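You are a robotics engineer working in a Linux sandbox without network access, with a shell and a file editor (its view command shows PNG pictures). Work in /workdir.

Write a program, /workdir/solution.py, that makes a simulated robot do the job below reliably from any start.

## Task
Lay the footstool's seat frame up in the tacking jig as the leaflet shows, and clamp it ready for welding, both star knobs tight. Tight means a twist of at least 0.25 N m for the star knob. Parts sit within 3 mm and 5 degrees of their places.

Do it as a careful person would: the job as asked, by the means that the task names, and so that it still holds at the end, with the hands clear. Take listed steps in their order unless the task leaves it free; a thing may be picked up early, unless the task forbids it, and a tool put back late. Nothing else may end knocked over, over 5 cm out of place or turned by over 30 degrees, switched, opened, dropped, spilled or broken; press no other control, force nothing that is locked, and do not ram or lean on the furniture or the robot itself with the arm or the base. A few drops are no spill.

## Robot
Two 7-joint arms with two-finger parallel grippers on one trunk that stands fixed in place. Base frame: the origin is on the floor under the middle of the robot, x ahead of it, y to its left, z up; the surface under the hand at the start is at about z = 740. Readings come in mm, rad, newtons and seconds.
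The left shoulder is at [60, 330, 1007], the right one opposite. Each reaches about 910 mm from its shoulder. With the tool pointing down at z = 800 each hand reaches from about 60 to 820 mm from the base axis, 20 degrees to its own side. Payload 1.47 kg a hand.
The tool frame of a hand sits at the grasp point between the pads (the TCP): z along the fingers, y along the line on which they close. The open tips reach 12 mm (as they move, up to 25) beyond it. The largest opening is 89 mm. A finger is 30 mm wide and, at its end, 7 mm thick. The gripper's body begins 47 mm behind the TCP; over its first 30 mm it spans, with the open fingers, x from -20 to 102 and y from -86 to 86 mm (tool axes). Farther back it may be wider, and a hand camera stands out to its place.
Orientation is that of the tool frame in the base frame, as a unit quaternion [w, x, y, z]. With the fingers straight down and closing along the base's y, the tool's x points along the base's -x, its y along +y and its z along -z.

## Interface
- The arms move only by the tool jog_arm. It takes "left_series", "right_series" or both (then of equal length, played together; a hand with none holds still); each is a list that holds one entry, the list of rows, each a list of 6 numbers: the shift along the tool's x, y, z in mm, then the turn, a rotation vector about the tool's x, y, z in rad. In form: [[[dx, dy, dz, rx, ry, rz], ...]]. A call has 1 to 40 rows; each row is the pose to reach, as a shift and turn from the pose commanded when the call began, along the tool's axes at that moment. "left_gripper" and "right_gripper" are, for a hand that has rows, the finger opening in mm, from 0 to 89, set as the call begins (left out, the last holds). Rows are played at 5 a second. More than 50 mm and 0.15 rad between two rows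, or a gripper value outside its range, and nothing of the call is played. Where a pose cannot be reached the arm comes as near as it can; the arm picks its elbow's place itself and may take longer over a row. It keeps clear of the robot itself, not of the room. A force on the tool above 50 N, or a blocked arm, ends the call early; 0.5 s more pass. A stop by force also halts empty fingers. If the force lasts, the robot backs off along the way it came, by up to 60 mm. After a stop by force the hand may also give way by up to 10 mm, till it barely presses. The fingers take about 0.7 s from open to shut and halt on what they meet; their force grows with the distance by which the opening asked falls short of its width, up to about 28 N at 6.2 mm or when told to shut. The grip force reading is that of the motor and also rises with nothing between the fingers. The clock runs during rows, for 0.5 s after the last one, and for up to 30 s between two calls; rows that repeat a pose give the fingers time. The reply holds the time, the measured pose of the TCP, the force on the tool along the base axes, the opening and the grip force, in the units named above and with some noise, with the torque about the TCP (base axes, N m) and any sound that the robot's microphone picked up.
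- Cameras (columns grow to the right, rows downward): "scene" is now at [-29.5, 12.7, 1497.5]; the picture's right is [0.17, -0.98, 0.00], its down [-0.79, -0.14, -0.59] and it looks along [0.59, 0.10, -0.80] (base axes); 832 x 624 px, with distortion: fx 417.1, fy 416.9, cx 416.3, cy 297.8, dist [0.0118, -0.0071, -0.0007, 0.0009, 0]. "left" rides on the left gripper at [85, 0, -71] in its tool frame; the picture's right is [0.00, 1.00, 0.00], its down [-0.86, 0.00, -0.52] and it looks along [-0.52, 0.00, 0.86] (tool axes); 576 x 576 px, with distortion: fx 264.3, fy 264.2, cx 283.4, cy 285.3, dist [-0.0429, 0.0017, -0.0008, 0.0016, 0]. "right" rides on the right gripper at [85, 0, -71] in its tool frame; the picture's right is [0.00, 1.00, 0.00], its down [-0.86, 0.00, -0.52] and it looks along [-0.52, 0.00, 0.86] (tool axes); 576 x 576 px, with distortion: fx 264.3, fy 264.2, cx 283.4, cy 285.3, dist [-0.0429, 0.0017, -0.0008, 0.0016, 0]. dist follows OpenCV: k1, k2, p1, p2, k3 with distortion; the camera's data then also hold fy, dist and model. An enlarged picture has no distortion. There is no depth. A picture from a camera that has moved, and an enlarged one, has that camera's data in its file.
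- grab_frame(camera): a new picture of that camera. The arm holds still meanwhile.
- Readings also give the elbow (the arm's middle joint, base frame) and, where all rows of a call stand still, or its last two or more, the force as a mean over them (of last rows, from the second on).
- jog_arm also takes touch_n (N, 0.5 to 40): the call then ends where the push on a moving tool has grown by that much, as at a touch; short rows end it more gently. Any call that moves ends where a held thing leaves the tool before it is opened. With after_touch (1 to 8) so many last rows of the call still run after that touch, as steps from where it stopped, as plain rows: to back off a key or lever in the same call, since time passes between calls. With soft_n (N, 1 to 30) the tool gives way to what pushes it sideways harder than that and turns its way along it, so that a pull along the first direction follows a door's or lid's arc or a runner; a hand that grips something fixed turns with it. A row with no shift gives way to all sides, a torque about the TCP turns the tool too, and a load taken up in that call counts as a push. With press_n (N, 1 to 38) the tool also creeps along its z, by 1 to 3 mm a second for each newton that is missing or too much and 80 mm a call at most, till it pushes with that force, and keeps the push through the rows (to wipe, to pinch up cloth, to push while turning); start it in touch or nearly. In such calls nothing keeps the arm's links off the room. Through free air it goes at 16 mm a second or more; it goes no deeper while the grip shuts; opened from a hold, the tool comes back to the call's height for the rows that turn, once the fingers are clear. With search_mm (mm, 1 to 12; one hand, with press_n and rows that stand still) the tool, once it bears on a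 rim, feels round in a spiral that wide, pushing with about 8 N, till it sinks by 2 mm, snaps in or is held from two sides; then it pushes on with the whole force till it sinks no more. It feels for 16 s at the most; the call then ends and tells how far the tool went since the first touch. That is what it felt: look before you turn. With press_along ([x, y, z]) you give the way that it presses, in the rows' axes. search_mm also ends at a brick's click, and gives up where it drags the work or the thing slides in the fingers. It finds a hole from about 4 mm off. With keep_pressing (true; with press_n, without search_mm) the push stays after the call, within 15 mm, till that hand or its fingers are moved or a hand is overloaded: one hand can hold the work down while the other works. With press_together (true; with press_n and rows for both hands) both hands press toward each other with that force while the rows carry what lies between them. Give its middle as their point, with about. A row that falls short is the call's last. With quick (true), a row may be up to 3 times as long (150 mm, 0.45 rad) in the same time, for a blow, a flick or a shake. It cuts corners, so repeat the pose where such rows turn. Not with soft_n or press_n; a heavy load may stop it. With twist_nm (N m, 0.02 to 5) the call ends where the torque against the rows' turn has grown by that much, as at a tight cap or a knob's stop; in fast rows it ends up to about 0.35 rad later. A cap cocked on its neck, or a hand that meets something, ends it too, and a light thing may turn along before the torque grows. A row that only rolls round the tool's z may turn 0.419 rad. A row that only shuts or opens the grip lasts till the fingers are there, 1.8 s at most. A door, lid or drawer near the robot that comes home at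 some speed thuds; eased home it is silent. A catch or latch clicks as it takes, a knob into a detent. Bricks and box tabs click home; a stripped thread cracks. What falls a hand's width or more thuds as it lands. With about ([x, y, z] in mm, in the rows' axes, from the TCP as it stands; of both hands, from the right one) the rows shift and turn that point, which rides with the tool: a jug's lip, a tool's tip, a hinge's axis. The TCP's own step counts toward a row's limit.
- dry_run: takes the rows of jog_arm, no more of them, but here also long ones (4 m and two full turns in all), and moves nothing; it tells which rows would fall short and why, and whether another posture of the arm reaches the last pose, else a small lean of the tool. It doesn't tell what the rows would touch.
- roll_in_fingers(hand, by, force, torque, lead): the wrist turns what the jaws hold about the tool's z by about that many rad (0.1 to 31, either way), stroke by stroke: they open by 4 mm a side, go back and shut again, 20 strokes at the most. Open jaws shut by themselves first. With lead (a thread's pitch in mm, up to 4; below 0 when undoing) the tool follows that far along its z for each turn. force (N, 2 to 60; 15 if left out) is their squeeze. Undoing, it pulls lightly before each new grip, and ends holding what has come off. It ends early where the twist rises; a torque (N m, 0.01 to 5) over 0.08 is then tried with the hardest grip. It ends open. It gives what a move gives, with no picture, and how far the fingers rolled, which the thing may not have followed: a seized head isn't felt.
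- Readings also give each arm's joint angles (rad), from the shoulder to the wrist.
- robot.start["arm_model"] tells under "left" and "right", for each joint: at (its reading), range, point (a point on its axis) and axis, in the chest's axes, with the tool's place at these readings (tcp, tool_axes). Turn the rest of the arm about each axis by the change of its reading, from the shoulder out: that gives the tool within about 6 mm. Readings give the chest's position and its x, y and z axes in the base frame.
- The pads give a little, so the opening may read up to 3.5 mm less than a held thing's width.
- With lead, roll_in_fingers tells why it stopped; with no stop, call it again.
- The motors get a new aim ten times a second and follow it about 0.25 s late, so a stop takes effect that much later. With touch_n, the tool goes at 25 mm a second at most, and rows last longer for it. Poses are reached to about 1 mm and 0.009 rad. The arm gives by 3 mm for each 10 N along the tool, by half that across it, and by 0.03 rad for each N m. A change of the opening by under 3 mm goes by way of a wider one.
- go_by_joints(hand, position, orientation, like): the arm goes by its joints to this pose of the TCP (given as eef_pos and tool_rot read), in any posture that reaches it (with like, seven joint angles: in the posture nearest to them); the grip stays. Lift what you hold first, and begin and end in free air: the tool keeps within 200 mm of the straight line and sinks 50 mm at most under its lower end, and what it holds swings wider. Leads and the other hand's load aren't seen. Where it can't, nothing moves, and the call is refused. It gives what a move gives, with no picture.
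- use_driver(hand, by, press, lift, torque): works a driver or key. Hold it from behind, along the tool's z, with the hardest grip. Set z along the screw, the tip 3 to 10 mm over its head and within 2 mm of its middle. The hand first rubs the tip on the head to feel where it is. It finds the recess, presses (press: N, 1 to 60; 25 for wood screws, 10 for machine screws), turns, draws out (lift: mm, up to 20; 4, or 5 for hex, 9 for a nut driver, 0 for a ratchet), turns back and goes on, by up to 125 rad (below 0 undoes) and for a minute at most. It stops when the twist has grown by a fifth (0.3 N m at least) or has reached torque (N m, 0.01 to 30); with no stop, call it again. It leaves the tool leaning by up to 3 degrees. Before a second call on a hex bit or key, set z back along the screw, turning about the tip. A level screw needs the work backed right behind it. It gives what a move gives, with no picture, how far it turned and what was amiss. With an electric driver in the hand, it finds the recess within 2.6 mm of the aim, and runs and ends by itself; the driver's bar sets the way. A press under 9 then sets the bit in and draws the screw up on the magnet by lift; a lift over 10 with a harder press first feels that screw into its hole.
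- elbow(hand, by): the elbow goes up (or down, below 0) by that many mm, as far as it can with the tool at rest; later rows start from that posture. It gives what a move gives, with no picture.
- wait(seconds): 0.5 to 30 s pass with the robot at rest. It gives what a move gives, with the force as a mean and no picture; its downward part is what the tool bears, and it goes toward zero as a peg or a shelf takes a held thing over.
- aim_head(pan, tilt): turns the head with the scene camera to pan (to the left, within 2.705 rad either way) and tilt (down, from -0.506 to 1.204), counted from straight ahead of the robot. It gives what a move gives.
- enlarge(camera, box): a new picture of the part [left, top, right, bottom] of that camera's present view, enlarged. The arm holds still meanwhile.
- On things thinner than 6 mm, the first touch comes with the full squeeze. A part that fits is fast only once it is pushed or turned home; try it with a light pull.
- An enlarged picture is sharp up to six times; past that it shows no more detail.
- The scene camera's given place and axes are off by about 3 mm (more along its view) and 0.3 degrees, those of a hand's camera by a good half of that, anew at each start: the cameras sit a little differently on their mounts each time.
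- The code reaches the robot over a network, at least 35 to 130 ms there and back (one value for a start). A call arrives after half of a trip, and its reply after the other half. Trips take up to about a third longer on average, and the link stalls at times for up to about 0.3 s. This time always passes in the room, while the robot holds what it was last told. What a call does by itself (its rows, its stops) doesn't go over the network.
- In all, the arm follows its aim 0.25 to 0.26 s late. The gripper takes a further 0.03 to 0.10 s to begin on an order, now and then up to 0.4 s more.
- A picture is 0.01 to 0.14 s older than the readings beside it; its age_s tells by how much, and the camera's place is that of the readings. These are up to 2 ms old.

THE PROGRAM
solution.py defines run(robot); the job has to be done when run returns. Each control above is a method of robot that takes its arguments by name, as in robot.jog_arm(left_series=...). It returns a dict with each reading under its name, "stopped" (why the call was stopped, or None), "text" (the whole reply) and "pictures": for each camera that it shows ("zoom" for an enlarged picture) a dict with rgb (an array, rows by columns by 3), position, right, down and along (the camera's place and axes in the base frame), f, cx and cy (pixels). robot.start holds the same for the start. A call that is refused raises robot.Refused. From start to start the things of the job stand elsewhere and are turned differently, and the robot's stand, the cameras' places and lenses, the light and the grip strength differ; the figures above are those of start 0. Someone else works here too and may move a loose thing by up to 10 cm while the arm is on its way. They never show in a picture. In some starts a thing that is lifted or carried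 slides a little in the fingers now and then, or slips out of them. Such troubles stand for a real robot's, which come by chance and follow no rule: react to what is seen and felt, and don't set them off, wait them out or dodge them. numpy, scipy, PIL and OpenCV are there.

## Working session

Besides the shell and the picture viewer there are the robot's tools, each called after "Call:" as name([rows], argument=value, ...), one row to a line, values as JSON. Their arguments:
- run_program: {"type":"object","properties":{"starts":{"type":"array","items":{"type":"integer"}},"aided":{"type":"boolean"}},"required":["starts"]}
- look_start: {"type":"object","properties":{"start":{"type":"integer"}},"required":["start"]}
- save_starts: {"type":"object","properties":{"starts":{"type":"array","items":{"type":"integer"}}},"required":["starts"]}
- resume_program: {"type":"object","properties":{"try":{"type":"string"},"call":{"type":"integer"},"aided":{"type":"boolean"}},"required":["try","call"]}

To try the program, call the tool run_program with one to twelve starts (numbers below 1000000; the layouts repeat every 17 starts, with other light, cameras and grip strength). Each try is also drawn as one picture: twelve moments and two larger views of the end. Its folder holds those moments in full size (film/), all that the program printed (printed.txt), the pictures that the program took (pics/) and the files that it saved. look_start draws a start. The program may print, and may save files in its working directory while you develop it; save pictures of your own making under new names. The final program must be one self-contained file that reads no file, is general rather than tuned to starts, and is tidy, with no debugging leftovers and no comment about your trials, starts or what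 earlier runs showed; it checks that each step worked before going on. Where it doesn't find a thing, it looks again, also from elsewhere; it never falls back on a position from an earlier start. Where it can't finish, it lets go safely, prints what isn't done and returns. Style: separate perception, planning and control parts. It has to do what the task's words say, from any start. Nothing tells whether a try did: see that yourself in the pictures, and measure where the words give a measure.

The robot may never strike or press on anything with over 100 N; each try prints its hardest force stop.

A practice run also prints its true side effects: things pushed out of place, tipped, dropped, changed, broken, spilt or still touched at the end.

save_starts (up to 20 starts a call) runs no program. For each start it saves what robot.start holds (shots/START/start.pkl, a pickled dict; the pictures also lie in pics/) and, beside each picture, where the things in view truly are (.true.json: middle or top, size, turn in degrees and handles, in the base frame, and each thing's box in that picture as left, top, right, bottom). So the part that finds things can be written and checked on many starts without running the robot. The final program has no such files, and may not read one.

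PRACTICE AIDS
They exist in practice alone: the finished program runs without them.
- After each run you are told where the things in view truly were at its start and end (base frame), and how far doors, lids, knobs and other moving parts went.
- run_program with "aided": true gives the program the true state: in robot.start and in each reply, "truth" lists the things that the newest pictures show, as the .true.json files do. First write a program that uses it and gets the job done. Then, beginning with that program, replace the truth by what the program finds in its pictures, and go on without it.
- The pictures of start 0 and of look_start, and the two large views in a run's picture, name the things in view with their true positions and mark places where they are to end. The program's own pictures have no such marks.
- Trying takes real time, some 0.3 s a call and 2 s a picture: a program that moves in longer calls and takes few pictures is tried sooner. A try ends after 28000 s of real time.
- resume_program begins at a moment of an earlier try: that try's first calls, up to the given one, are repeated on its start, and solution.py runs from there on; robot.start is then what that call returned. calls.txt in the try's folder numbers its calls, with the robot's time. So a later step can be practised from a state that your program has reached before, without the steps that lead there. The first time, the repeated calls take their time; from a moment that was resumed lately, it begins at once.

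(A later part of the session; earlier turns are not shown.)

```bash
cd /workdir && cat dev/src/25_terrain.py dev/src/30_parts.py; cat dev/log.py
```

```text
# =============================================================================
# Perception: the lie of the land
# =============================================================================

class Terrain:
    """A map of heights over the bench in 1 mm cells; all below a height counts as solid."""

    def __init__(self, grid, heights):
        self.grid, self.heights = grid, heights
        self._widened = {0: heights}

    def with_solids(self, solids):
        heights = self.heights.copy()
        for corners in solids:
            cells = self.grid.cells(corners)
            low = np.clip(cells.min(0).astype(int) - 1, 0, None)
            window = heights[low[0]:max(int(cells[:, 0].max()) + 2, 0),
                             low[1]:max(int(cells[:, 1].max()) + 2, 0)]
            if window.size:
                patch = Grid(self.grid.place(low), self.grid.place(low + window.shape - 1), self.grid.step)
                np.maximum(window, patch.footprint(corners) * np.float32(corners[:, 2].max()), out=window)
        return Terrain(self.grid, heights)

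    def with_parts(self, parts):
        return self.with_solids([solid for part in parts for solid in part.solids])

    def at(self, points, margin=0):
        """The greatest height within a margin of each point."""
        if margin not in self._widened:
            coarse = 1 if margin < 8 else 3
            pooled = cv2.dilate(self.heights, np.ones((coarse, coarse), np.uint8))
            pooled = grow(pooled[coarse // 2::coarse, coarse // 2::coarse], margin / coarse)
            self._widened[margin] = np.pad(pooled.repeat(coarse, 0).repeat(coarse, 1), (0, 3), "edge")
        cells = np.clip(self.grid.cells(points) + 0.5, 0, np.subtract(self.grid.shape, 1)).astype(np.int32)
        return self._widened[margin][cells[..., 0], cells[..., 1]]

    def hides(self, points, eye):
        """Which points cannot be seen from an eye."""
        steps = np.array([4, 7, 11, 16, 22, 29, 37, 46, 56, 67, 79, 92])[:, None]
        rays = points[:, None] + unit(eye - points)[:, None] * steps
        return (rays[..., 2] < self.at(rays) - 0.5).any(1)


def work_area(jig, step):
    return Grid(jig[:3, 3] - (360, 660, 0), jig[:3, 3] + (400, 660, 0), step)


def find_bench(views, jig):
    """The bench's top as a thin solid: the rectangle round the green that all views agree on."""
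    grid = work_area(jig, 2.0)
    green = (colour_slice(views, grid, BENCH_Z, "green") > 0.5).astype(np.uint8)
    green = cv2.morphologyEx(green, cv2.MORPH_OPEN, disc(3)) | grid.footprint(carry(jig, BOARD_SOLID))
    labels = cv2.connectedComponents(grow(green, 4))[1]
    green &= labels == labels[tuple(grid.cells(jig[:3, 3]).astype(int))]
    corners = cv2.boxPoints(cv2.minAreaRect(grid.place(np.argwhere(green)).astype(np.float32)))
    return np.c_[corners, np.full(4, BENCH_Z)]


def strange_pixels(view, jig, bench, parts):
    """Masks of what a view shows that is neither bench, board nor floor, and of where it can tell."""
    board, *fixtures = (carry(jig, solid) for solid in JIG_SOLIDS)
    plain = (view.likeness("green") > 0.4) \
        | (view.likeness("wood") > 0.4) & (view.silhouette([board], 2) > 0) \
        | (view.likeness("white") < 0.5) & (view.silhouette([bench - (bench - bench.mean(0)) / 80]) == 0)
    known = view.silhouette(fixtures + [solid for part in parts for solid in part.solids],
                            2.5 * view.pixels_per_mm(jig[:3, 3]))
    telling = view.free * (1 - known)
    strange = cv2.morphologyEx((~plain).astype(np.uint8), cv2.MORPH_CLOSE, disc(2))
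    return strange * telling, telling


def find_clutter(views, jig, bench, parts):
    """The heights of all else that stands on the bench, carved out of the room by the views."""
    grid = work_area(jig, 4.0)
    masks = [strange_pixels(view, jig, bench, parts) for view in views]
    heights, stands = np.zeros(grid.shape, np.float32), np.zeros(grid.shape, np.uint8)
    for z in BENCH_Z + np.arange(16, 180, 12):
        strange, telling = (sum(view.level(mask[index], grid, z) for view, mask in zip(views, masks))
                            for index in (0, 1))
        filled = ((strange >= 0.8 * telling) & (strange >= 2)).astype(np.uint8)
        filled = cv2.morphologyEx(filled, cv2.MORPH_OPEN, disc(1))
        filled = cv2.morphologyEx(filled, cv2.MORPH_CLOSE, disc(4))
        heights[filled > 0] = z + 10
        stands |= filled * (z < BENCH_Z + 45)
    heights[heights > BENCH_Z + 175] = BENCH_Z + 400
    heights = grow(heights * stands * grid.footprint(bench), 1)
    fine = work_area(jig, 1.0)
    return cv2.resize(heights, None, fx=4, fy=4, interpolation=cv2.INTER_NEAREST)[
        2:fine.shape[0] + 2, 2:fine.shape[1] + 2]


# =============================================================================
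# Perception: parts
# =============================================================================

GOOD_MATCH = 0.65
CONTRASTS = np.array([[0.33, 0.33, 0.33], [1.0, 0, -1.0], [-1.6, 3.2, -1.6]], np.float32)


def outline(view, part, spacing):
    """Points along a part's outline in a view: where they are, outward normals, and their piece."""
    hulls, found = [], []
    for index, (solid, _) in enumerate(part.kind.looks):
        solid = carry(part.pose, solid)
        pixels = view.project(solid)
        first = cv2.convexHull(pixels.astype(np.float32), returnPoints=False)[:, 0]
        second = np.roll(first, -1)
        sides = pixels[second] - pixels[first]
        lengths = np.linalg.norm(sides, axis=1)
        ends = np.cumsum(lengths)
        along = np.arange(spacing / 2, ends[-1], spacing)
        side = np.searchsorted(ends, along)
        share = ((ends[side] - along) / lengths[side])[:, None]
        normals = unit(sides)[:, ::-1] * (1, -1)
        hulls.append((normals, np.sum(normals * pixels[first], axis=1)))
        found.append((share * solid[first[side]] + (1 - share) * solid[second[side]],
                      normals[side], np.full(len(side), index)))
    points, normals, pieces = map(np.concatenate, zip(*found))
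    pixels, keep = view.project(points), np.ones(len(points), bool)
    for index, (faces, offsets) in enumerate(hulls):
        keep &= (pieces == index) | ((pixels @ faces.T - offsets).max(1) > 1.5)
    if part.kind.face:      # a face's long edges count only where no side shows beyond them
        beyond = (view.project(part.solids[0]) @ normals.T).max(0) - np.sum(normals * pixels, axis=1)
        at_end = np.abs((points - part.middle) @ part.pose[:3, 0]) > part.kind.half[0] - 0.1
        keep &= at_end | (beyond < 2.5 * view.pixels_per_mm(part.middle))
    return points[keep], normals[keep], pieces[keep]


@dataclass
class Edges:
    """The edges that one view shows near a part's outline."""
    points: np.ndarray      # on the model
    planes: np.ndarray      # normals of the planes through the eye and the outline
    gaps: np.ndarray        # from the model out to the edge, in mm
    strength: np.ndarray    # how much they look like the part's edges
    hollow: np.ndarray      # where the part's colour is missing inside the outline
    noise: float            # in mm


def find_edges(view, part, reach, terrain=None):
    """Look across the outline, so many mm each way, for where the part's colour ends; or None."""
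    scale = view.pixels_per_mm(part.middle)
    corners = view.project(carry(part.pose, part.kind.corners))
    if (not 0.3 < scale < 25 or np.ptp(corners, axis=0).max() > 2e4
            or (corners.max(0) < 0).any() or (corners.min(0) > view.size).any()):
        return None
    points, normals, pieces = outline(view, part, max(2.0, (2.5 if part.kind.is_rod else 1.2) * scale))
    if not len(points):
        return None
    stride = max(0.5, reach * scale / 24)
    margin = int(np.ceil(max(2.0, 0.7 * scale) / stride))
    count = int(np.ceil(max(reach * scale, 1.5) / stride))
    offsets = np.arange(-count - margin, count + margin + 1) * stride
    pixels = view.project(points)[:, None] + normals[:, None] * offsets[:, None]
    free = sample(view.free, pixels) > 0
    seen = free[:, count:count + 2 * margin + 1].all(1)
    if terrain is not None:
        seen &= ~terrain.hides(points, view.eye)
    if seen.sum() < 3:
        return None
    points, normals, pieces, pixels, free = (a[seen] for a in (points, normals, pieces, pixels, free))
    colours = sample(view.smooth, pixels) @ CONTRASTS.T
    like = np.choose(pieces[:, None], [sample(view.likeness(colour), pixels)
                                       for _, colour in part.kind.looks])
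    glare = sample(view.likeness("steel"), pixels)
    inner, outer = slice(0, -2 * margin), slice(2 * margin, None)
    slope = np.linalg.norm(np.gradient(colours, axis=1), axis=2)[:, margin:-margin] / stride
    contrast = np.linalg.norm(colours[:, outer] - colours[:, inner], axis=2) \
        / (colours[:, outer, 0] + colours[:, inner, 0] + 20)
    fitness = np.clip(0.1 + like[:, inner] - 0.75 * like[:, outer], 0, 1) * ramp(contrast, 0, 0.25)
    score = np.sqrt(slope) * fitness * (free[:, inner] & free[:, outer])
    score *= 1 - 0.3 * np.linspace(-1, 1, score.shape[1]) ** 2
    rows, best = np.arange(len(points)), score.argmax(1).clip(1, score.shape[1] - 2)
    before, top, after = (slope[rows, best + step] for step in (-1, 0, 1))
    nudge = np.clip((after - before) / 2 / np.maximum(2 * top - before - after, 1e-3), -1, 1)
    local = (points - view.eye) @ view.pose[:3, :3]
    planes = np.c_[normals, -np.sum(normals * local[:, :2], axis=1) / local[:, 2]]
    gaps = (best + nudge - count) * stride * local[:, 2] / view.focal / np.linalg.norm(planes, axis=1)
    return Edges(points, unit(planes) @ view.pose[:3, :3].T, gaps, ramp(fitness[rows, best], 0.05, 0.4),
                 (np.maximum(like, glare)[:, :count + margin].max(1) < 0.15) & (pieces == 0),
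                 0.15 + 0.4 / scale + (0.25 if view.tool is None else 0))


def fit_part(part, views, slack, reaches, axes=UPRIGHT, terrain=None):
    """The part moved so that its outlines lie on the edges in the views.

    slack tells how freely it may shift along and turn about the given axes.
    """
    basis = np.kron(np.eye(2), axes[:3, :3]) * np.asarray(slack, float)
    state, fitted = np.zeros(6), replace(part)
    for reach in reaches:
        found = [edges for view in views if (edges := find_edges(view, fitted, reach, terrain))]
        if not found:
            return replace(part, match=0.0)
        points, planes, gaps, strength = (np.concatenate([getattr(edges, name) for edges in found])
                                          for name in ("points", "planes", "gaps", "strength"))
        noise = np.concatenate([np.full(len(edges.gaps), edges.noise) for edges in found])
        slopes = np.c_[planes, np.cross(points - fitted.middle, planes)] @ basis
        step = np.zeros(6)
        for tolerance in (reach, reach / 2, reach / 4, reach / 6):
            weights = strength / (4 * noise ** 2) \
                / (1 + ((gaps - slopes @ step) / (tolerance + noise)) ** 2) ** 2
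            step = np.linalg.solve(slopes.T * weights @ slopes + np.eye(6),
                                   slopes.T @ (weights * gaps) - state)
        state += step
        move = basis @ state
        fitted.pose = shift(part.middle + move[:3]) @ turn(move[3:]) @ shift(-part.middle) @ part.pose
    fitted.match = rate_match(fitted, found, gaps - slopes @ step)
    return fitted


def rate_match(part, found, misfits):
    """How well the edges bear a part out.  Of many views, the worst is taken to be blocked."""
    votes = [edges.strength * ramp(np.abs(misfit) - edges.noise, 1.3, 0.4) - 1.5 * edges.hollow
             for edges, misfit in zip(found, np.split(misfits, np.cumsum([len(e.gaps) for e in found])))]
    order = np.argsort([vote.mean() for vote in votes])[len(found) > 2:]
    votes = np.concatenate([votes[index] for index in order])
    ends = np.abs(np.vstack([found[index].planes for index in order]) @ part.pose[:3, 0]) > 0.3
    if part.kind.is_rod and ends.any():
        return float(0.6 * votes.mean() + 0.4 * votes[ends].mean())
    return float(votes.mean())


def colour_slice(views, grid, z, colour):
    """Where on a level all views agree that they see a colour."""
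    seen = [view.level(view.free, grid, z) for view in views]
    votes = sum(view.level(view.likeness(colour), grid, z) * mask for view, mask in zip(views, seen))
    count = sum(seen)
    return (votes / np.maximum(count, 1)).astype(np.float32) ** 2 * (count >= min(2, len(views)))


def guess_parts(kind, attitude, views, grid, floor_z, allowed, count):
    """Rough poses of parts of one kind that rest in some attitude on a level."""
    solid, colour = kind.looks[0]
    z = floor_z - carry(attitude, kind.corners)[:, 2].min()
    evidence = colour_slice(views, grid, z + carry(attitude, solid)[:, 2].mean(), colour)
    if (evidence * allowed).max() < 0.3:
        return []
    radius = grid.step * np.ceil((np.linalg.norm(kind.half) + 12) / grid.step)
    patch = Grid((-radius, -radius), (radius, radius), grid.step)
    if kind.is_rod:
        yaws = np.arange(0, np.pi, 8 / kind.half[0])
    else:
        yaws = np.arange(0, np.pi, np.pi / 12) if attitude is LYING else np.zeros(1)
    centred = carry(attitude, solid) - carry(attitude, solid.mean(0))
    best, best_yaw = np.zeros(grid.shape, np.float32), np.zeros(grid.shape)
    for yaw in yaws:
        inside = patch.footprint(carry(turn(yaw * Z), centred))
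        around = grow(inside, 10 / grid.step) - grow(inside, 3 / grid.step)
        score = cv2.filter2D(evidence, -1, inside / inside.sum() - around / around.sum(),
                             borderType=cv2.BORDER_CONSTANT) * allowed
        best_yaw[score > best] = yaw
        best = np.maximum(best, score)
    guesses = []
    while len(guesses) < count and best.max() > 0.2:
        cell = np.unravel_index(best.argmax(), best.shape)
        middle = np.r_[grid.place(cell), z]
        if attitude is LYING:
            turns = [0] if kind.reversible else [0, np.pi]
        else:
            turns = np.arange(3) * 2 * np.pi / 15 if kind is KNOB else [0]
        poses = [turn((best_yaw[cell] + extra) * Z) @ attitude for extra in turns]
        guesses.append([Part(kind, shift(middle - carry(pose, solid.mean(0)) * (1, 1, 0)) @ pose)
                        for pose in poses])
        best[grow(grid.footprint(guesses[-1][0].solids[0]), 4 / grid.step) > 0] = 0
    return guesses


def level_axes(part):
    """Upright axes with y across the part."""
    return turn((heading(part.pose[:3, 1]) - np.pi / 2) * Z)


def settle(part, views, terrain):
    """Fit a part that lies about: flat on a surface if that suits the views, else aslant."""
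    axes = level_axes(part)
    yaw = 1e-3 if part.kind.repeats > 5 and not part.is_lying else 0.2
    flat = fit_part(part, views, (5, 5, 0.05, 1e-3, 1e-3, yaw), (6, 4, 2.5, 1.5), axes, terrain)
    if 0.2 < flat.match < 0.93 and (part.kind.is_rod or part.is_lying):
        aslant = fit_part(flat, views, (5, 5, 4, 1e-3, 0.1, yaw), (6, 4, 3, 2, 1.5), axes, terrain)
        if aslant.match > flat.match + 0.06:
            return aslant
    return flat


def overlap(a, b):
    """Whether two parts would take up the same room."""
    inner = [carry(part.pose, 0.8 * part.kind.pieces[0][0]) for part in (a, b)]
    if inner[0][:, 2].min() > inner[1][:, 2].max() or inner[1][:, 2].min() > inner[0][:, 2].max():
        return False
    hulls = [cv2.convexHull(points[:, :2].astype(np.float32)) for points in inner]
    return cv2.intersectConvexConvex(*hulls)[0] > 0


def find_parts(wanted, views, terrain, grid, known=()):
    """Search a grid for parts besides the known ones; wanted tells how many of each kind at the most."""
    levels = [BENCH_Z, BOARD_Z, PLATE_Z]
    if known:       # a part that was dropped may rest on the stops or on other parts
        levels += [BOARD_Z + 20, PLATE_Z + STOP_HEIGHT, PLATE_Z + 20, PLATE_Z + 32]
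    found = []
    for kind in sorted(wanted, key=lambda kind: -kind.half[0]):
        ground = terrain.with_parts([*known, *found]).at(grid.points(0.0))
        candidates = []
        for floor_z in levels:
            borne = (np.abs(ground - floor_z) < 3).astype(np.uint8)
            reach = kind.half[0] / 2 if known and kind.is_rod else 8
            allowed = grow(borne, reach / grid.step) * (ground < floor_z + 11)
            for attitude in (UPRIGHT,) if kind.is_rod else (UPRIGHT, LYING):
                for variants in guess_parts(kind, attitude, views, grid, floor_z, allowed, wanted[kind] + 3):
                    candidates.append(max((settle(guess, views, terrain) for guess in variants),
                                          key=lambda part: part.match))
        for part in sorted(candidates, key=lambda part: -part.match):
            if (part.match > GOOD_MATCH and not any(overlap(part, other) for other in [*known, *found])
                    and sum(other.kind is kind for other in found) < wanted[kind]):
                found.append(part)
    return found


def relocate(part, views, terrain):
    """Fit anew a part that is taken to rest where it was last seen."""
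    yaw = 1e-3 if part.kind.repeats > 5 and not part.is_lying else 0.01 if part.kind.is_rod else 0.1
    return fit_part(part, views, (1.0, 1.0, 0.05, 1e-3, 1e-3, yaw), (4, 2.5, 1.5), level_axes(part), terrain)


def locate_in_hand(part, tool, views, terrain):
    """Fit a held part; it may have slid or pitched between the pads, and a knob may have spun."""
    across = tool[:3, 1]
    forward = unit(np.cross(across, part.pose[:3, 2]))
    axes = np.column_stack([forward, across, np.cross(forward, across)])
    spun = 0.15 if part.kind is KNOB else 0.002
    firm = fit_part(part, views, (0.3, 0.1, 0.3, 0.002, 0.005, spun), (2, 1.5), axes, terrain)
    slid = fit_part(part, views, (3, 0.1, 3, 0.002, 0.1, spun), (8, 5, 3, 2, 1.5), axes, terrain)
    return slid if slid.match > firm.match + 0.1 else firm


def locate_in_jig(part, views, terrain):
    """Fit a part that should sit in its place; it may be a little off or askew."""
    yaw = 1e-3 if part.kind.repeats > 5 else 0.3 if part.kind is KNOB else 0.03
    return fit_part(part, views, (1, 1, 1, 0.01, 0.01, yaw), (4, 2.5, 1.5), level_axes(part), terrain)


def misplacement(part, goal):
    """How far a part is from a pose, in mm and in rad, whichever way round it lies."""
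    offset = np.linalg.norm(part.middle - goal[:3, 3])
    axes = (0, 2) if part.kind.is_rod else (2,)
    angles = [angle_between(part.pose[:3, axis], goal[:3, axis]) for axis in axes]
    return offset, max(min(angle, np.pi - angle) if part.kind.reversible else angle for angle in angles)


# ---- development logging (not part of the final program)
import pickle, time as _time, os as _os
_T0=_time.time(); _N=[0]; _LOG=open('log.txt','w'); _RIG=[None]
def _p(*a):
    print(f"[{_N[0]} {_RIG[0].readings['time_s'] if _RIG[0] else 0:.0f}]",*a,file=_LOG,flush=True)
def _r(a,n=1): return np.round(np.asarray(a,float),n).tolist()
_SEEN={'time_s','stopped','text','pictures','chest position','chest axes','head pan, tilt','fingers rolled','strokes'}
_call=Rig.call
def call(self,control,**o):
    _RIG[0]=self; _N[0]+=1
    r=_call(self,control,**o)
    side=o.get('hand') or ('left' if 'left_series' in o else 'right')
    if control in('roll_in_fingers',) or 'search_mm' in o: _p('  ROLL' if 'hand' in o else '  SEARCH',r[side+'_eef_pos'],r.get('fingers rolled') or r.get(f'the {side} tool went since the first touch'),(r['stopped'] or '').split('hand): ')[-1][:70])
    elif r['stopped'] and 'as much as was asked' not in r['stopped'] or any('out of reach' in k for k in r): _p('  stop:',(r['stopped'] or [k for k in r if 'reach' in k][0]).replace('the force on the tool changed by as much as was asked','touch').replace('the commanded pose','cmd')[:150],_r(r[side+'_eef_pos']),'F',r[side+'_contact_force'],'w',r[side+'_gripper_width'])
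    for k in r:
        if k not in _SEEN and not k.startswith(('left','right','the left','the right')): _p('  key',k,str(r[k])[:150])
    return r
Rig.call=call
def _draw(part,views,tag):
    ims=[]
    for v in views[:6]:
        px=v.project(carry(part.pose,part.kind.corners)); sc=v.pixels_per_mm(part.middle)
        lo,hi=np.clip(px.min(0)-14*sc,0,v.size),np.clip(px.max(0)+14*sc,0,v.size); w=(hi-lo).max()
        if w<5: continue
        o=(lo+hi)/2-w/2; k=400/w
        im=cv2.warpAffine(np.clip(v.colour*1.3,0,255).astype(np.uint8),np.array([[k,0,-k*o[0]],[0,k,-k*o[1]]]),(400,400),flags=cv2.INTER_CUBIC)
        e=find_edges(v,part,1.5)
        if e is not None:
            for p,q,s in zip((v.project(e.points)-o)*k,(v.project(e.points+e.planes*e.gaps[:,None])-o)*k,e.strength):
                cv2.circle(im,tuple(np.round(q).astype(int)),1,(int(255*(1-s)),int(255*s),0),-1)
                cv2.circle(im,tuple(np.round(p).astype(int)),0,(255,255,255),-1)
        cv2.putText(im,f'{_N[0]} {tag} {part.match:.2f}',(4,18),0,.55,(255,255,0),2); ims.append(im)
    if ims: cv2.imwrite(f'd{_N[0]:03d}_{tag}.jpg',np.hstack(ims)[...,::-1])
def _pk(v): return dict(name=[n for n,c in _RIG[0].cameras.items() if c is v.camera][0],rgb=cv2.imencode('.png',v.rgb)[1],f=v.focal,cx=v.centre[0]+.5,cy=v.centre[1]+.5,position=v.given[:3,3],right=v.given[:3,0],down=v.given[:3,1],along=v.given[:3,2],tool=v.tool,blockers=v.blockers)
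def _dump(tag,views,**more):
    j=_JOB[0]
    pickle.dump(dict(views=[_pk(v) for v in views],cams={n:vars(c) for n,c in _RIG[0].cameras.items()},jig=j.jig,parts=[(p.kind.name,p.pose,p.place) for p in j.parts],**more),open(f'v{_N[0]:03d}_{tag}.pkl','wb'))
_JOB=[None]; _QUIET=[False]
def _wrapfit(name,tag):
    f=globals()[name]
    def g(part,*a,**k):
        r=f(part,*a,**k); views=[x for x in a if isinstance(x,list)][0]
        if not _QUIET[0]:
            ax=a[0] if tag=='hand' else np.eye(4)
            _p(f'  {tag} m{r.match:.2f} d',_r((r.middle-part.middle)@ax[:3,:3]),'deg',_r(np.degrees(rotation_vector(r.pose@inverse(part.pose))@ax[:3,:3])))
            _draw(r,views,tag); _dump(tag,views,kind=part.kind.name,guess=part.pose,fit=r.pose,tool=ax)
        return r
    globals()[name]=g
for _n,_t in (('relocate','loose'),('locate_in_hand','hand'),('locate_in_jig','seat')): _wrapfit(_n,_t)
def _wrap(cls,name,before=None,after=None):
    f=getattr(cls,name)
    def g(self,*a,**k):
        if before: before(self,*a,**k)
        r=f(self,*a,**k)
        if after: after(self,r,*a,**k)
        return r
    setattr(cls,name,g)
_lean=lambda t:int(round(np.degrees(angle_between(t[:3,2],-Z))))
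def _stock0(j,views): _JOB[0]=j; _QUIET[0]=True; _dump('stock',views); j._old=list(j.parts)
def _stock1(j,r,views):
    _QUIET[0]=False
    _p('STOCK',len(j.parts),'placed',sum(p.place is not None for p in j.parts),'jig',_r(j.jig[:3,3],2),'real',round(_time.time()-_T0))
    for p in j.parts:
        if j._old and not any(o.kind is p.kind and np.linalg.norm(o.middle-p.middle)<2 and o.place==p.place for o in j._old): _p('   new',p.kind.name,_r(p.middle),'z axis',_r(p.pose[:3,2],2),'m',round(p.match,2),p.place)
_wrap(Job,'take_stock',_stock0,_stock1)
_wrap(Job,'carry_out',lambda j,m:_p('SLIDE',m.part.kind.name,_r(m.part.middle,0),_r((m.path[-1]-m.path[0])[:3,3]),m.side,_lean(m.path[0])) if isinstance(m,Slide) else _p('MOVE',m.part.kind.name,_r(m.part.middle,0),'>',m.place,m.side,f'c{m.cost:.1f} lean {_lean(m.pick)}/{_lean(m.target@inverse(m.held))} open {m.opening}'))
_wrap(Arm,'feel',None,lambda a,r,tool,force,gently=0:(gently or r) and _p('  feel',r,'err',_r((a.pose-tool)[:3,3]),f'{force:.0f}N'))
_wrap(Arm,'set_grip',None,lambda a,r,o:o==0 and _p('  grip',a.opening,a.reading('finger_force'),'F',a.reading('contact_force')))
_ti=Trouble.__init__
def _tinit(self,m): _ti(self,m); _p('TROUBLE',m)
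Trouble.__init__=_tinit
MAX_SETBACKS=5
_run=run
def run(robot):
    _run(robot); _p('END real',round(_time.time()-_T0))
```

```bash
cd /workdir && cat dev/src/20_views.py
```

```text
# =============================================================================
# Perception: cameras and calibration
# =============================================================================

def given_camera_pose(picture):
    pose = shift(picture["position"])
    axes = np.column_stack([picture["right"], picture["down"], picture["along"]])
    pose[:3, :3] = Rotation.from_matrix(axes).as_matrix()
    return pose


class Camera:
    """What has been learnt about one camera: the errors of its given pose, and its colour cast."""

    def __init__(self):
        self.base_error = np.zeros(6)       # shift and turn along the base axes
        self.mount_error = np.zeros(6)      # shift and turn along its own axes
        self.gains = np.ones(3, np.float32)

    def true_pose(self, given):
        pose = turn(-self.base_error[3:]) @ given
        pose[:3, 3] = given[:3, 3] - self.base_error[:3]
        return pose @ shift(self.mount_error[:3]) @ turn(self.mount_error[3:])


class View:
    """An undistorted picture with its camera, and the robot's solids that may hide things."""

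    def __init__(self, picture, camera, tool=None, blockers=()):
        self.rgb = np.asarray(picture["rgb"])
        self.focal = float(picture["f"])
        self.centre = np.array([picture["cx"], picture["cy"]]) - 0.5     # pixels count from their middles
        self.given = given_camera_pose(picture)
        self.camera = camera
        self.tool = tool
        self.blockers = list(blockers)
        self.size = np.array(self.rgb.shape[1::-1])
        self.refresh()

    def refresh(self):
        """Take up the camera's calibration as it now stands."""
        self.pose = self.camera.true_pose(self.given)
        self.eye = self.pose[:3, 3]
        self._cache = {}

    def project(self, points):
        local = (np.asarray(points, float) - self.eye) @ self.pose[:3, :3]
        return local[..., :2] / np.maximum(local[..., 2:], 1.0) * self.focal + self.centre

    def on_plane(self, pixels, z):
        flat = (np.asarray(pixels, float) - self.centre) / self.focal
        rays = np.concatenate([flat, np.ones_like(flat[..., :1])], -1) @ self.pose[:3, :3].T
        return self.eye + rays * (z - self.eye[2]) / np.minimum(rays[..., 2:], -1e-3)

    def pixels_per_mm(self, point):
        return self.focal / max((point - self.eye) @ self.pose[:3, 2], 1.0)

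    def ignoring(self, solids):
        """The same view, with what lies behind or before some more solids left out."""
        view = copy.copy(self)
        view._cache = {**self._cache, "free": self.free * (1 - self.silhouette(solids, 2))}
        return view

    def cached(self, name, make):
        if name not in self._cache:
            self._cache[name] = make()
        return self._cache[name]

    @property
    def colour(self):
        """The picture with the camera's colour cast taken out."""
        return self.cached("colour", lambda: self.rgb.astype(np.float32) * self.camera.gains)

    @property
    def free(self):
        """1 where the robot is not in the way."""
        return self.cached("free", lambda: 1 - self.silhouette(self.blockers, 2))

    @property
    def smooth(self):
        return self.cached("smooth", lambda: cv2.GaussianBlur(self.colour, (0, 0), 0.9))

    def likeness(self, colour):
        """How much each pixel looks like one of the named colours, from 0 to 1."""
        return self.cached("likeness", lambda: sort_colours(self.smooth))[colour]

    def silhouette(self, solids, margin=0):
        """The pixels that convex solids cover, widened by a margin in pixels."""
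        mask = np.zeros(self.rgb.shape[:2], np.uint8)
        for corners in solids:
            depth = (corners - self.eye) @ self.pose[:3, 2]
            if depth.max() > 10 and (depth.min() > 10 or len(corners := self._clip(corners, depth))):
                outline = cv2.convexHull(np.clip(self.project(corners), -3e4, 3e4).astype(np.float32))
                cv2.fillConvexPoly(mask, np.round(outline * 8).astype(np.int32), 1, shift=3)
        return grow(mask, margin)

    @staticmethod
    def _clip(corners, depth, near=10.0):
        """Cut off what lies behind the lens."""
        ahead, behind = corners[depth > near], corners[depth <= near]
        a, b = depth[depth > near][:, None, None], depth[depth <= near][None, :, None]
        cuts = ahead[:, None] + (behind[None] - ahead[:, None]) * (a - near) / (a - b)
        return np.vstack([ahead, cuts.reshape(-1, 3)])

    def sample(self, image, points, outside=0):
        """An image's values where a 2-D grid of points appears."""
        return sample(image, self.project(points), outside)

    def level(self, image, grid, z):
        """An image as it would be if all that it shows lay flat on a grid at height z."""
        plane = np.column_stack([grid.step * Y, grid.step * X, np.r_[grid.low, z] - self.eye])
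        lens = np.array([[self.focal, 0, self.centre[0]], [0, self.focal, self.centre[1]], [0, 0, 1]])
        return cv2.warpPerspective(image, lens @ self.pose[:3, :3].T @ plane, grid.shape[::-1],
                                   flags=cv2.INTER_LINEAR | cv2.WARP_INVERSE_MAP)


def sample(image, pixels, outside=0):
    pixels = np.clip(pixels, -1e4, 1e4).astype(np.float32)
    return cv2.remap(image, pixels[..., 0], pixels[..., 1], cv2.INTER_LINEAR,
                     borderMode=cv2.BORDER_CONSTANT, borderValue=(outside,) * 4)


def disc(radius):
    span = np.arange(-int(radius), int(radius) + 1)
    return (np.hypot(*np.meshgrid(span, span)) <= radius + 0.3).astype(np.uint8)


def grow(image, radius):
    return cv2.dilate(image, disc(radius)) if radius >= 1 else image


class Grid:
    """A level raster; rows run along the base's x and columns along its y."""

    def __init__(self, low, high, step):
        self.low, self.step = np.array(low[:2], float), step
        self.shape = tuple(np.round((np.array(high[:2]) - self.low) / step).astype(int) + 1)

    def points(self, z):
        cells = np.moveaxis(np.indices(self.shape), 0, -1)
        return np.dstack([self.low + cells * self.step, np.broadcast_to(z, self.shape)])

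    def cells(self, points):
        return (np.asarray(points)[..., :2] - self.low) / self.step

    def place(self, cell):
        return self.low + np.asarray(cell) * self.step

    def footprint(self, corners):
        """The cells under a convex solid."""
        mask = np.zeros(self.shape, np.uint8)
        outline = cv2.convexHull(self.cells(corners)[:, ::-1].astype(np.float32))
        return cv2.fillConvexPoly(mask, np.round(outline * 8).astype(np.int32), 1, shift=3)


def ramp(values, low, high):
    return np.clip((values - low) / (high - low), 0, 1).astype(np.float32)


def tints(colour):
    """Warmth (red against blue) and greenness of each pixel, whatever its brightness."""
    red, green, blue = np.moveaxis(np.log(colour + 8), -1, 0)
    return red - blue, green - (red + blue) / 2


def sort_colours(colour):
    warmth, greenness = tints(colour)
    value = colour.mean(-1)
    neutral = ramp(np.abs(warmth - 0.05), 0.33, 0.22) * ramp(greenness, 0.08, 0.03)
    unlike_floor = ramp(greenness + value / 1000, 0.065, 0.03)
    return {"blue": ramp(-warmth, 0.25, 0.55),
            "red": ramp(-greenness, 0.12, 0.28) * ramp(warmth, 0.2, 0.45),
            "dark": neutral * ramp(value + 500 * greenness, 125, 85) * (0.75 + 0.25 * unlike_floor),
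            "steel": neutral * ramp(greenness, -0.06, -0.03)
            * (0.6 * ramp(value, 50, 105) + 0.4 * ramp(value, 105, 220)),
            "brass": ramp(warmth, 0.3, 0.7) * ramp(greenness, -0.1, 0),
            "wood": ramp(warmth, 0.22, 0.34) * ramp(greenness, -0.06, -0.01),
            "green": ramp(greenness, 0.04, 0.09) * ramp(warmth, 0.4, 0.25),
            "white": ramp(value, 130, 150)}


def find_jig(view):
    """The jig's pose to a few mm, from its pattern of yellow stops on grey; or None."""
    grid = Grid((150, -600), (1050, 600), 3.0)
    colour = view.level(view.colour, grid, PLATE_Z + STOP_HEIGHT / 2)
    warmth = tints(colour)[0]
    yellow = ramp(warmth, 0.3, 0.8)
    grey = ramp(-np.abs(warmth), -0.35, -0.2) * ramp(colour.mean(-1), 35, 60)
    patch = Grid((-210, -210), (210, 210), grid.step)
    best = (0.0, None)
    for yaw in np.radians(np.arange(-90, 90, 3)):
        turned = turn(yaw * Z)
        on_stops = sum(patch.footprint(carry(turned, stop)) for stop in STOP_SOLIDS).clip(0, 1)
        between = patch.footprint(carry(turned, PLATE_SOLID)) * (1 - grow(on_stops, 2))
        score = (mean_under(yellow, on_stops) - mean_under(yellow, between)) \
            * mean_under(grey, between)
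        cell = np.unravel_index(score.argmax(), score.shape)
        if score[cell] > best[0]:
            best = (score[cell], shift((*grid.place(cell), PLATE_Z)) @ turned)
    return best[1] if best[0] > 0.25 else None


def mean_under(image, stencil):
    """The image's mean under a stencil, for every place of the stencil's middle."""
    kernel = stencil.astype(np.float32) / max(stencil.sum(), 1)
    return cv2.filter2D(image, -1, kernel, borderType=cv2.BORDER_CONSTANT)


def find_ring(view, near):
    """The pixel at the middle of the blue ring round a hole that lies near a point; or None."""
    grid = Grid(near - 24, near + 24, 0.2)
    points = grid.points(near[2])
    blueness = cv2.GaussianBlur(-tints(view.sample(view.colour, points))[0], (0, 0), 1.5)
    plain, blue = np.median(blueness), np.percentile(blueness, 96)
    if blue - plain < 0.3:
        return None
    mask = (blueness > (plain + blue) / 2) & (view.sample(view.free, points) > 0)
    outlines = cv2.findContours(mask.astype(np.uint8), cv2.RETR_EXTERNAL, cv2.CHAIN_APPROX_NONE)[0]
    if not outlines:
        return None
    rim = grid.place(max(outlines, key=len)[:, 0, ::-1]) - near[:2]
    middle = np.linalg.lstsq(np.c_[2 * rim, np.ones(len(rim))], (rim ** 2).sum(1), rcond=None)[0][:2]
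    radii = np.linalg.norm(rim - middle, axis=1)
    if radii.std() > 0.3 or abs(radii.mean() - RING_RADIUS) > 1.0:
        return None
    return view.project(near + (*middle, 0))


def balance_colours(camera, views, jig):
    """Set a camera's gains so that the bare middle of the steel plate comes out grey."""
    patch = carry(jig, Grid((-20, -50), (20, 50), 2.0).points(0.0))
    seen = [view.sample(view.rgb, patch)[view.sample(view.free, patch) > 0] for view in views]
    grey = np.median(np.vstack(seen), axis=0)
    camera.gains = (grey.mean() / grey).astype(np.float32)


def fit_base_error(camera, views):
    """Find the part of a hand camera's error that stays put in the base frame as the hand turns."""
    def misfit(x):
        camera.base_error = x[:6]
        mount = HAND_CAMERA @ shift(x[6:9]) @ turn(x[9:])
        gaps = np.array([inverse(view.tool @ mount) @ camera.true_pose(view.given) for view in views])
        return np.r_[gaps[:, :3, 3].ravel() / 0.15, rotation_vector(gaps).ravel() / 0.0008,
                     x / np.tile(np.repeat((2.0, 0.004), 3), 2)]

    camera.base_error = least_squares(misfit, np.zeros(12), x_scale="jac").x[:6]


def calibrate(views, jig):
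    """Fit the jig's pose and the cameras' mounts to the rings that the views show.

    Returns the jig's pose and the misfit in mm; None for a camera that saw too few rings.
    """
    cameras = list({id(view.camera): view.camera for view in views}.values())
    sightings = [(view, hole, pixel) for view in views for hole in HOLES
                 if (pixel := find_ring(view, carry(jig, hole))) is not None]
    if any(sum(view.camera is camera for view, _, _ in sightings) < 3 for camera in cameras):
        return None
    spread = np.concatenate([np.repeat((2.0, 0.004), 3) * (1 if any(
        view.camera is camera and view.tool is not None for view in views) else 2)
        for camera in cameras])

    def apply(x):
        for camera, error in zip(cameras, x[4:].reshape(-1, 6)):
            camera.mount_error = error
        for view in views:
            view.refresh()
        return shift(x[:3]) @ jig @ turn(x[3] * Z)

    def misfit(x):
        pose = apply(x)
        errors = [(view.project(carry(pose, hole)) - pixel) / view.pixels_per_mm(carry(pose, hole))
                  for view, hole, pixel in sightings]
        return np.r_[np.ravel(errors) / 0.2, x[4:] / spread, x[2] / 1.0]

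    fit = least_squares(misfit, np.zeros(4 + len(spread)), x_scale="jac", loss="soft_l1", f_scale=2)
    return apply(fit.x), 0.2 * np.std(fit.fun[:2 * len(sightings)])
```

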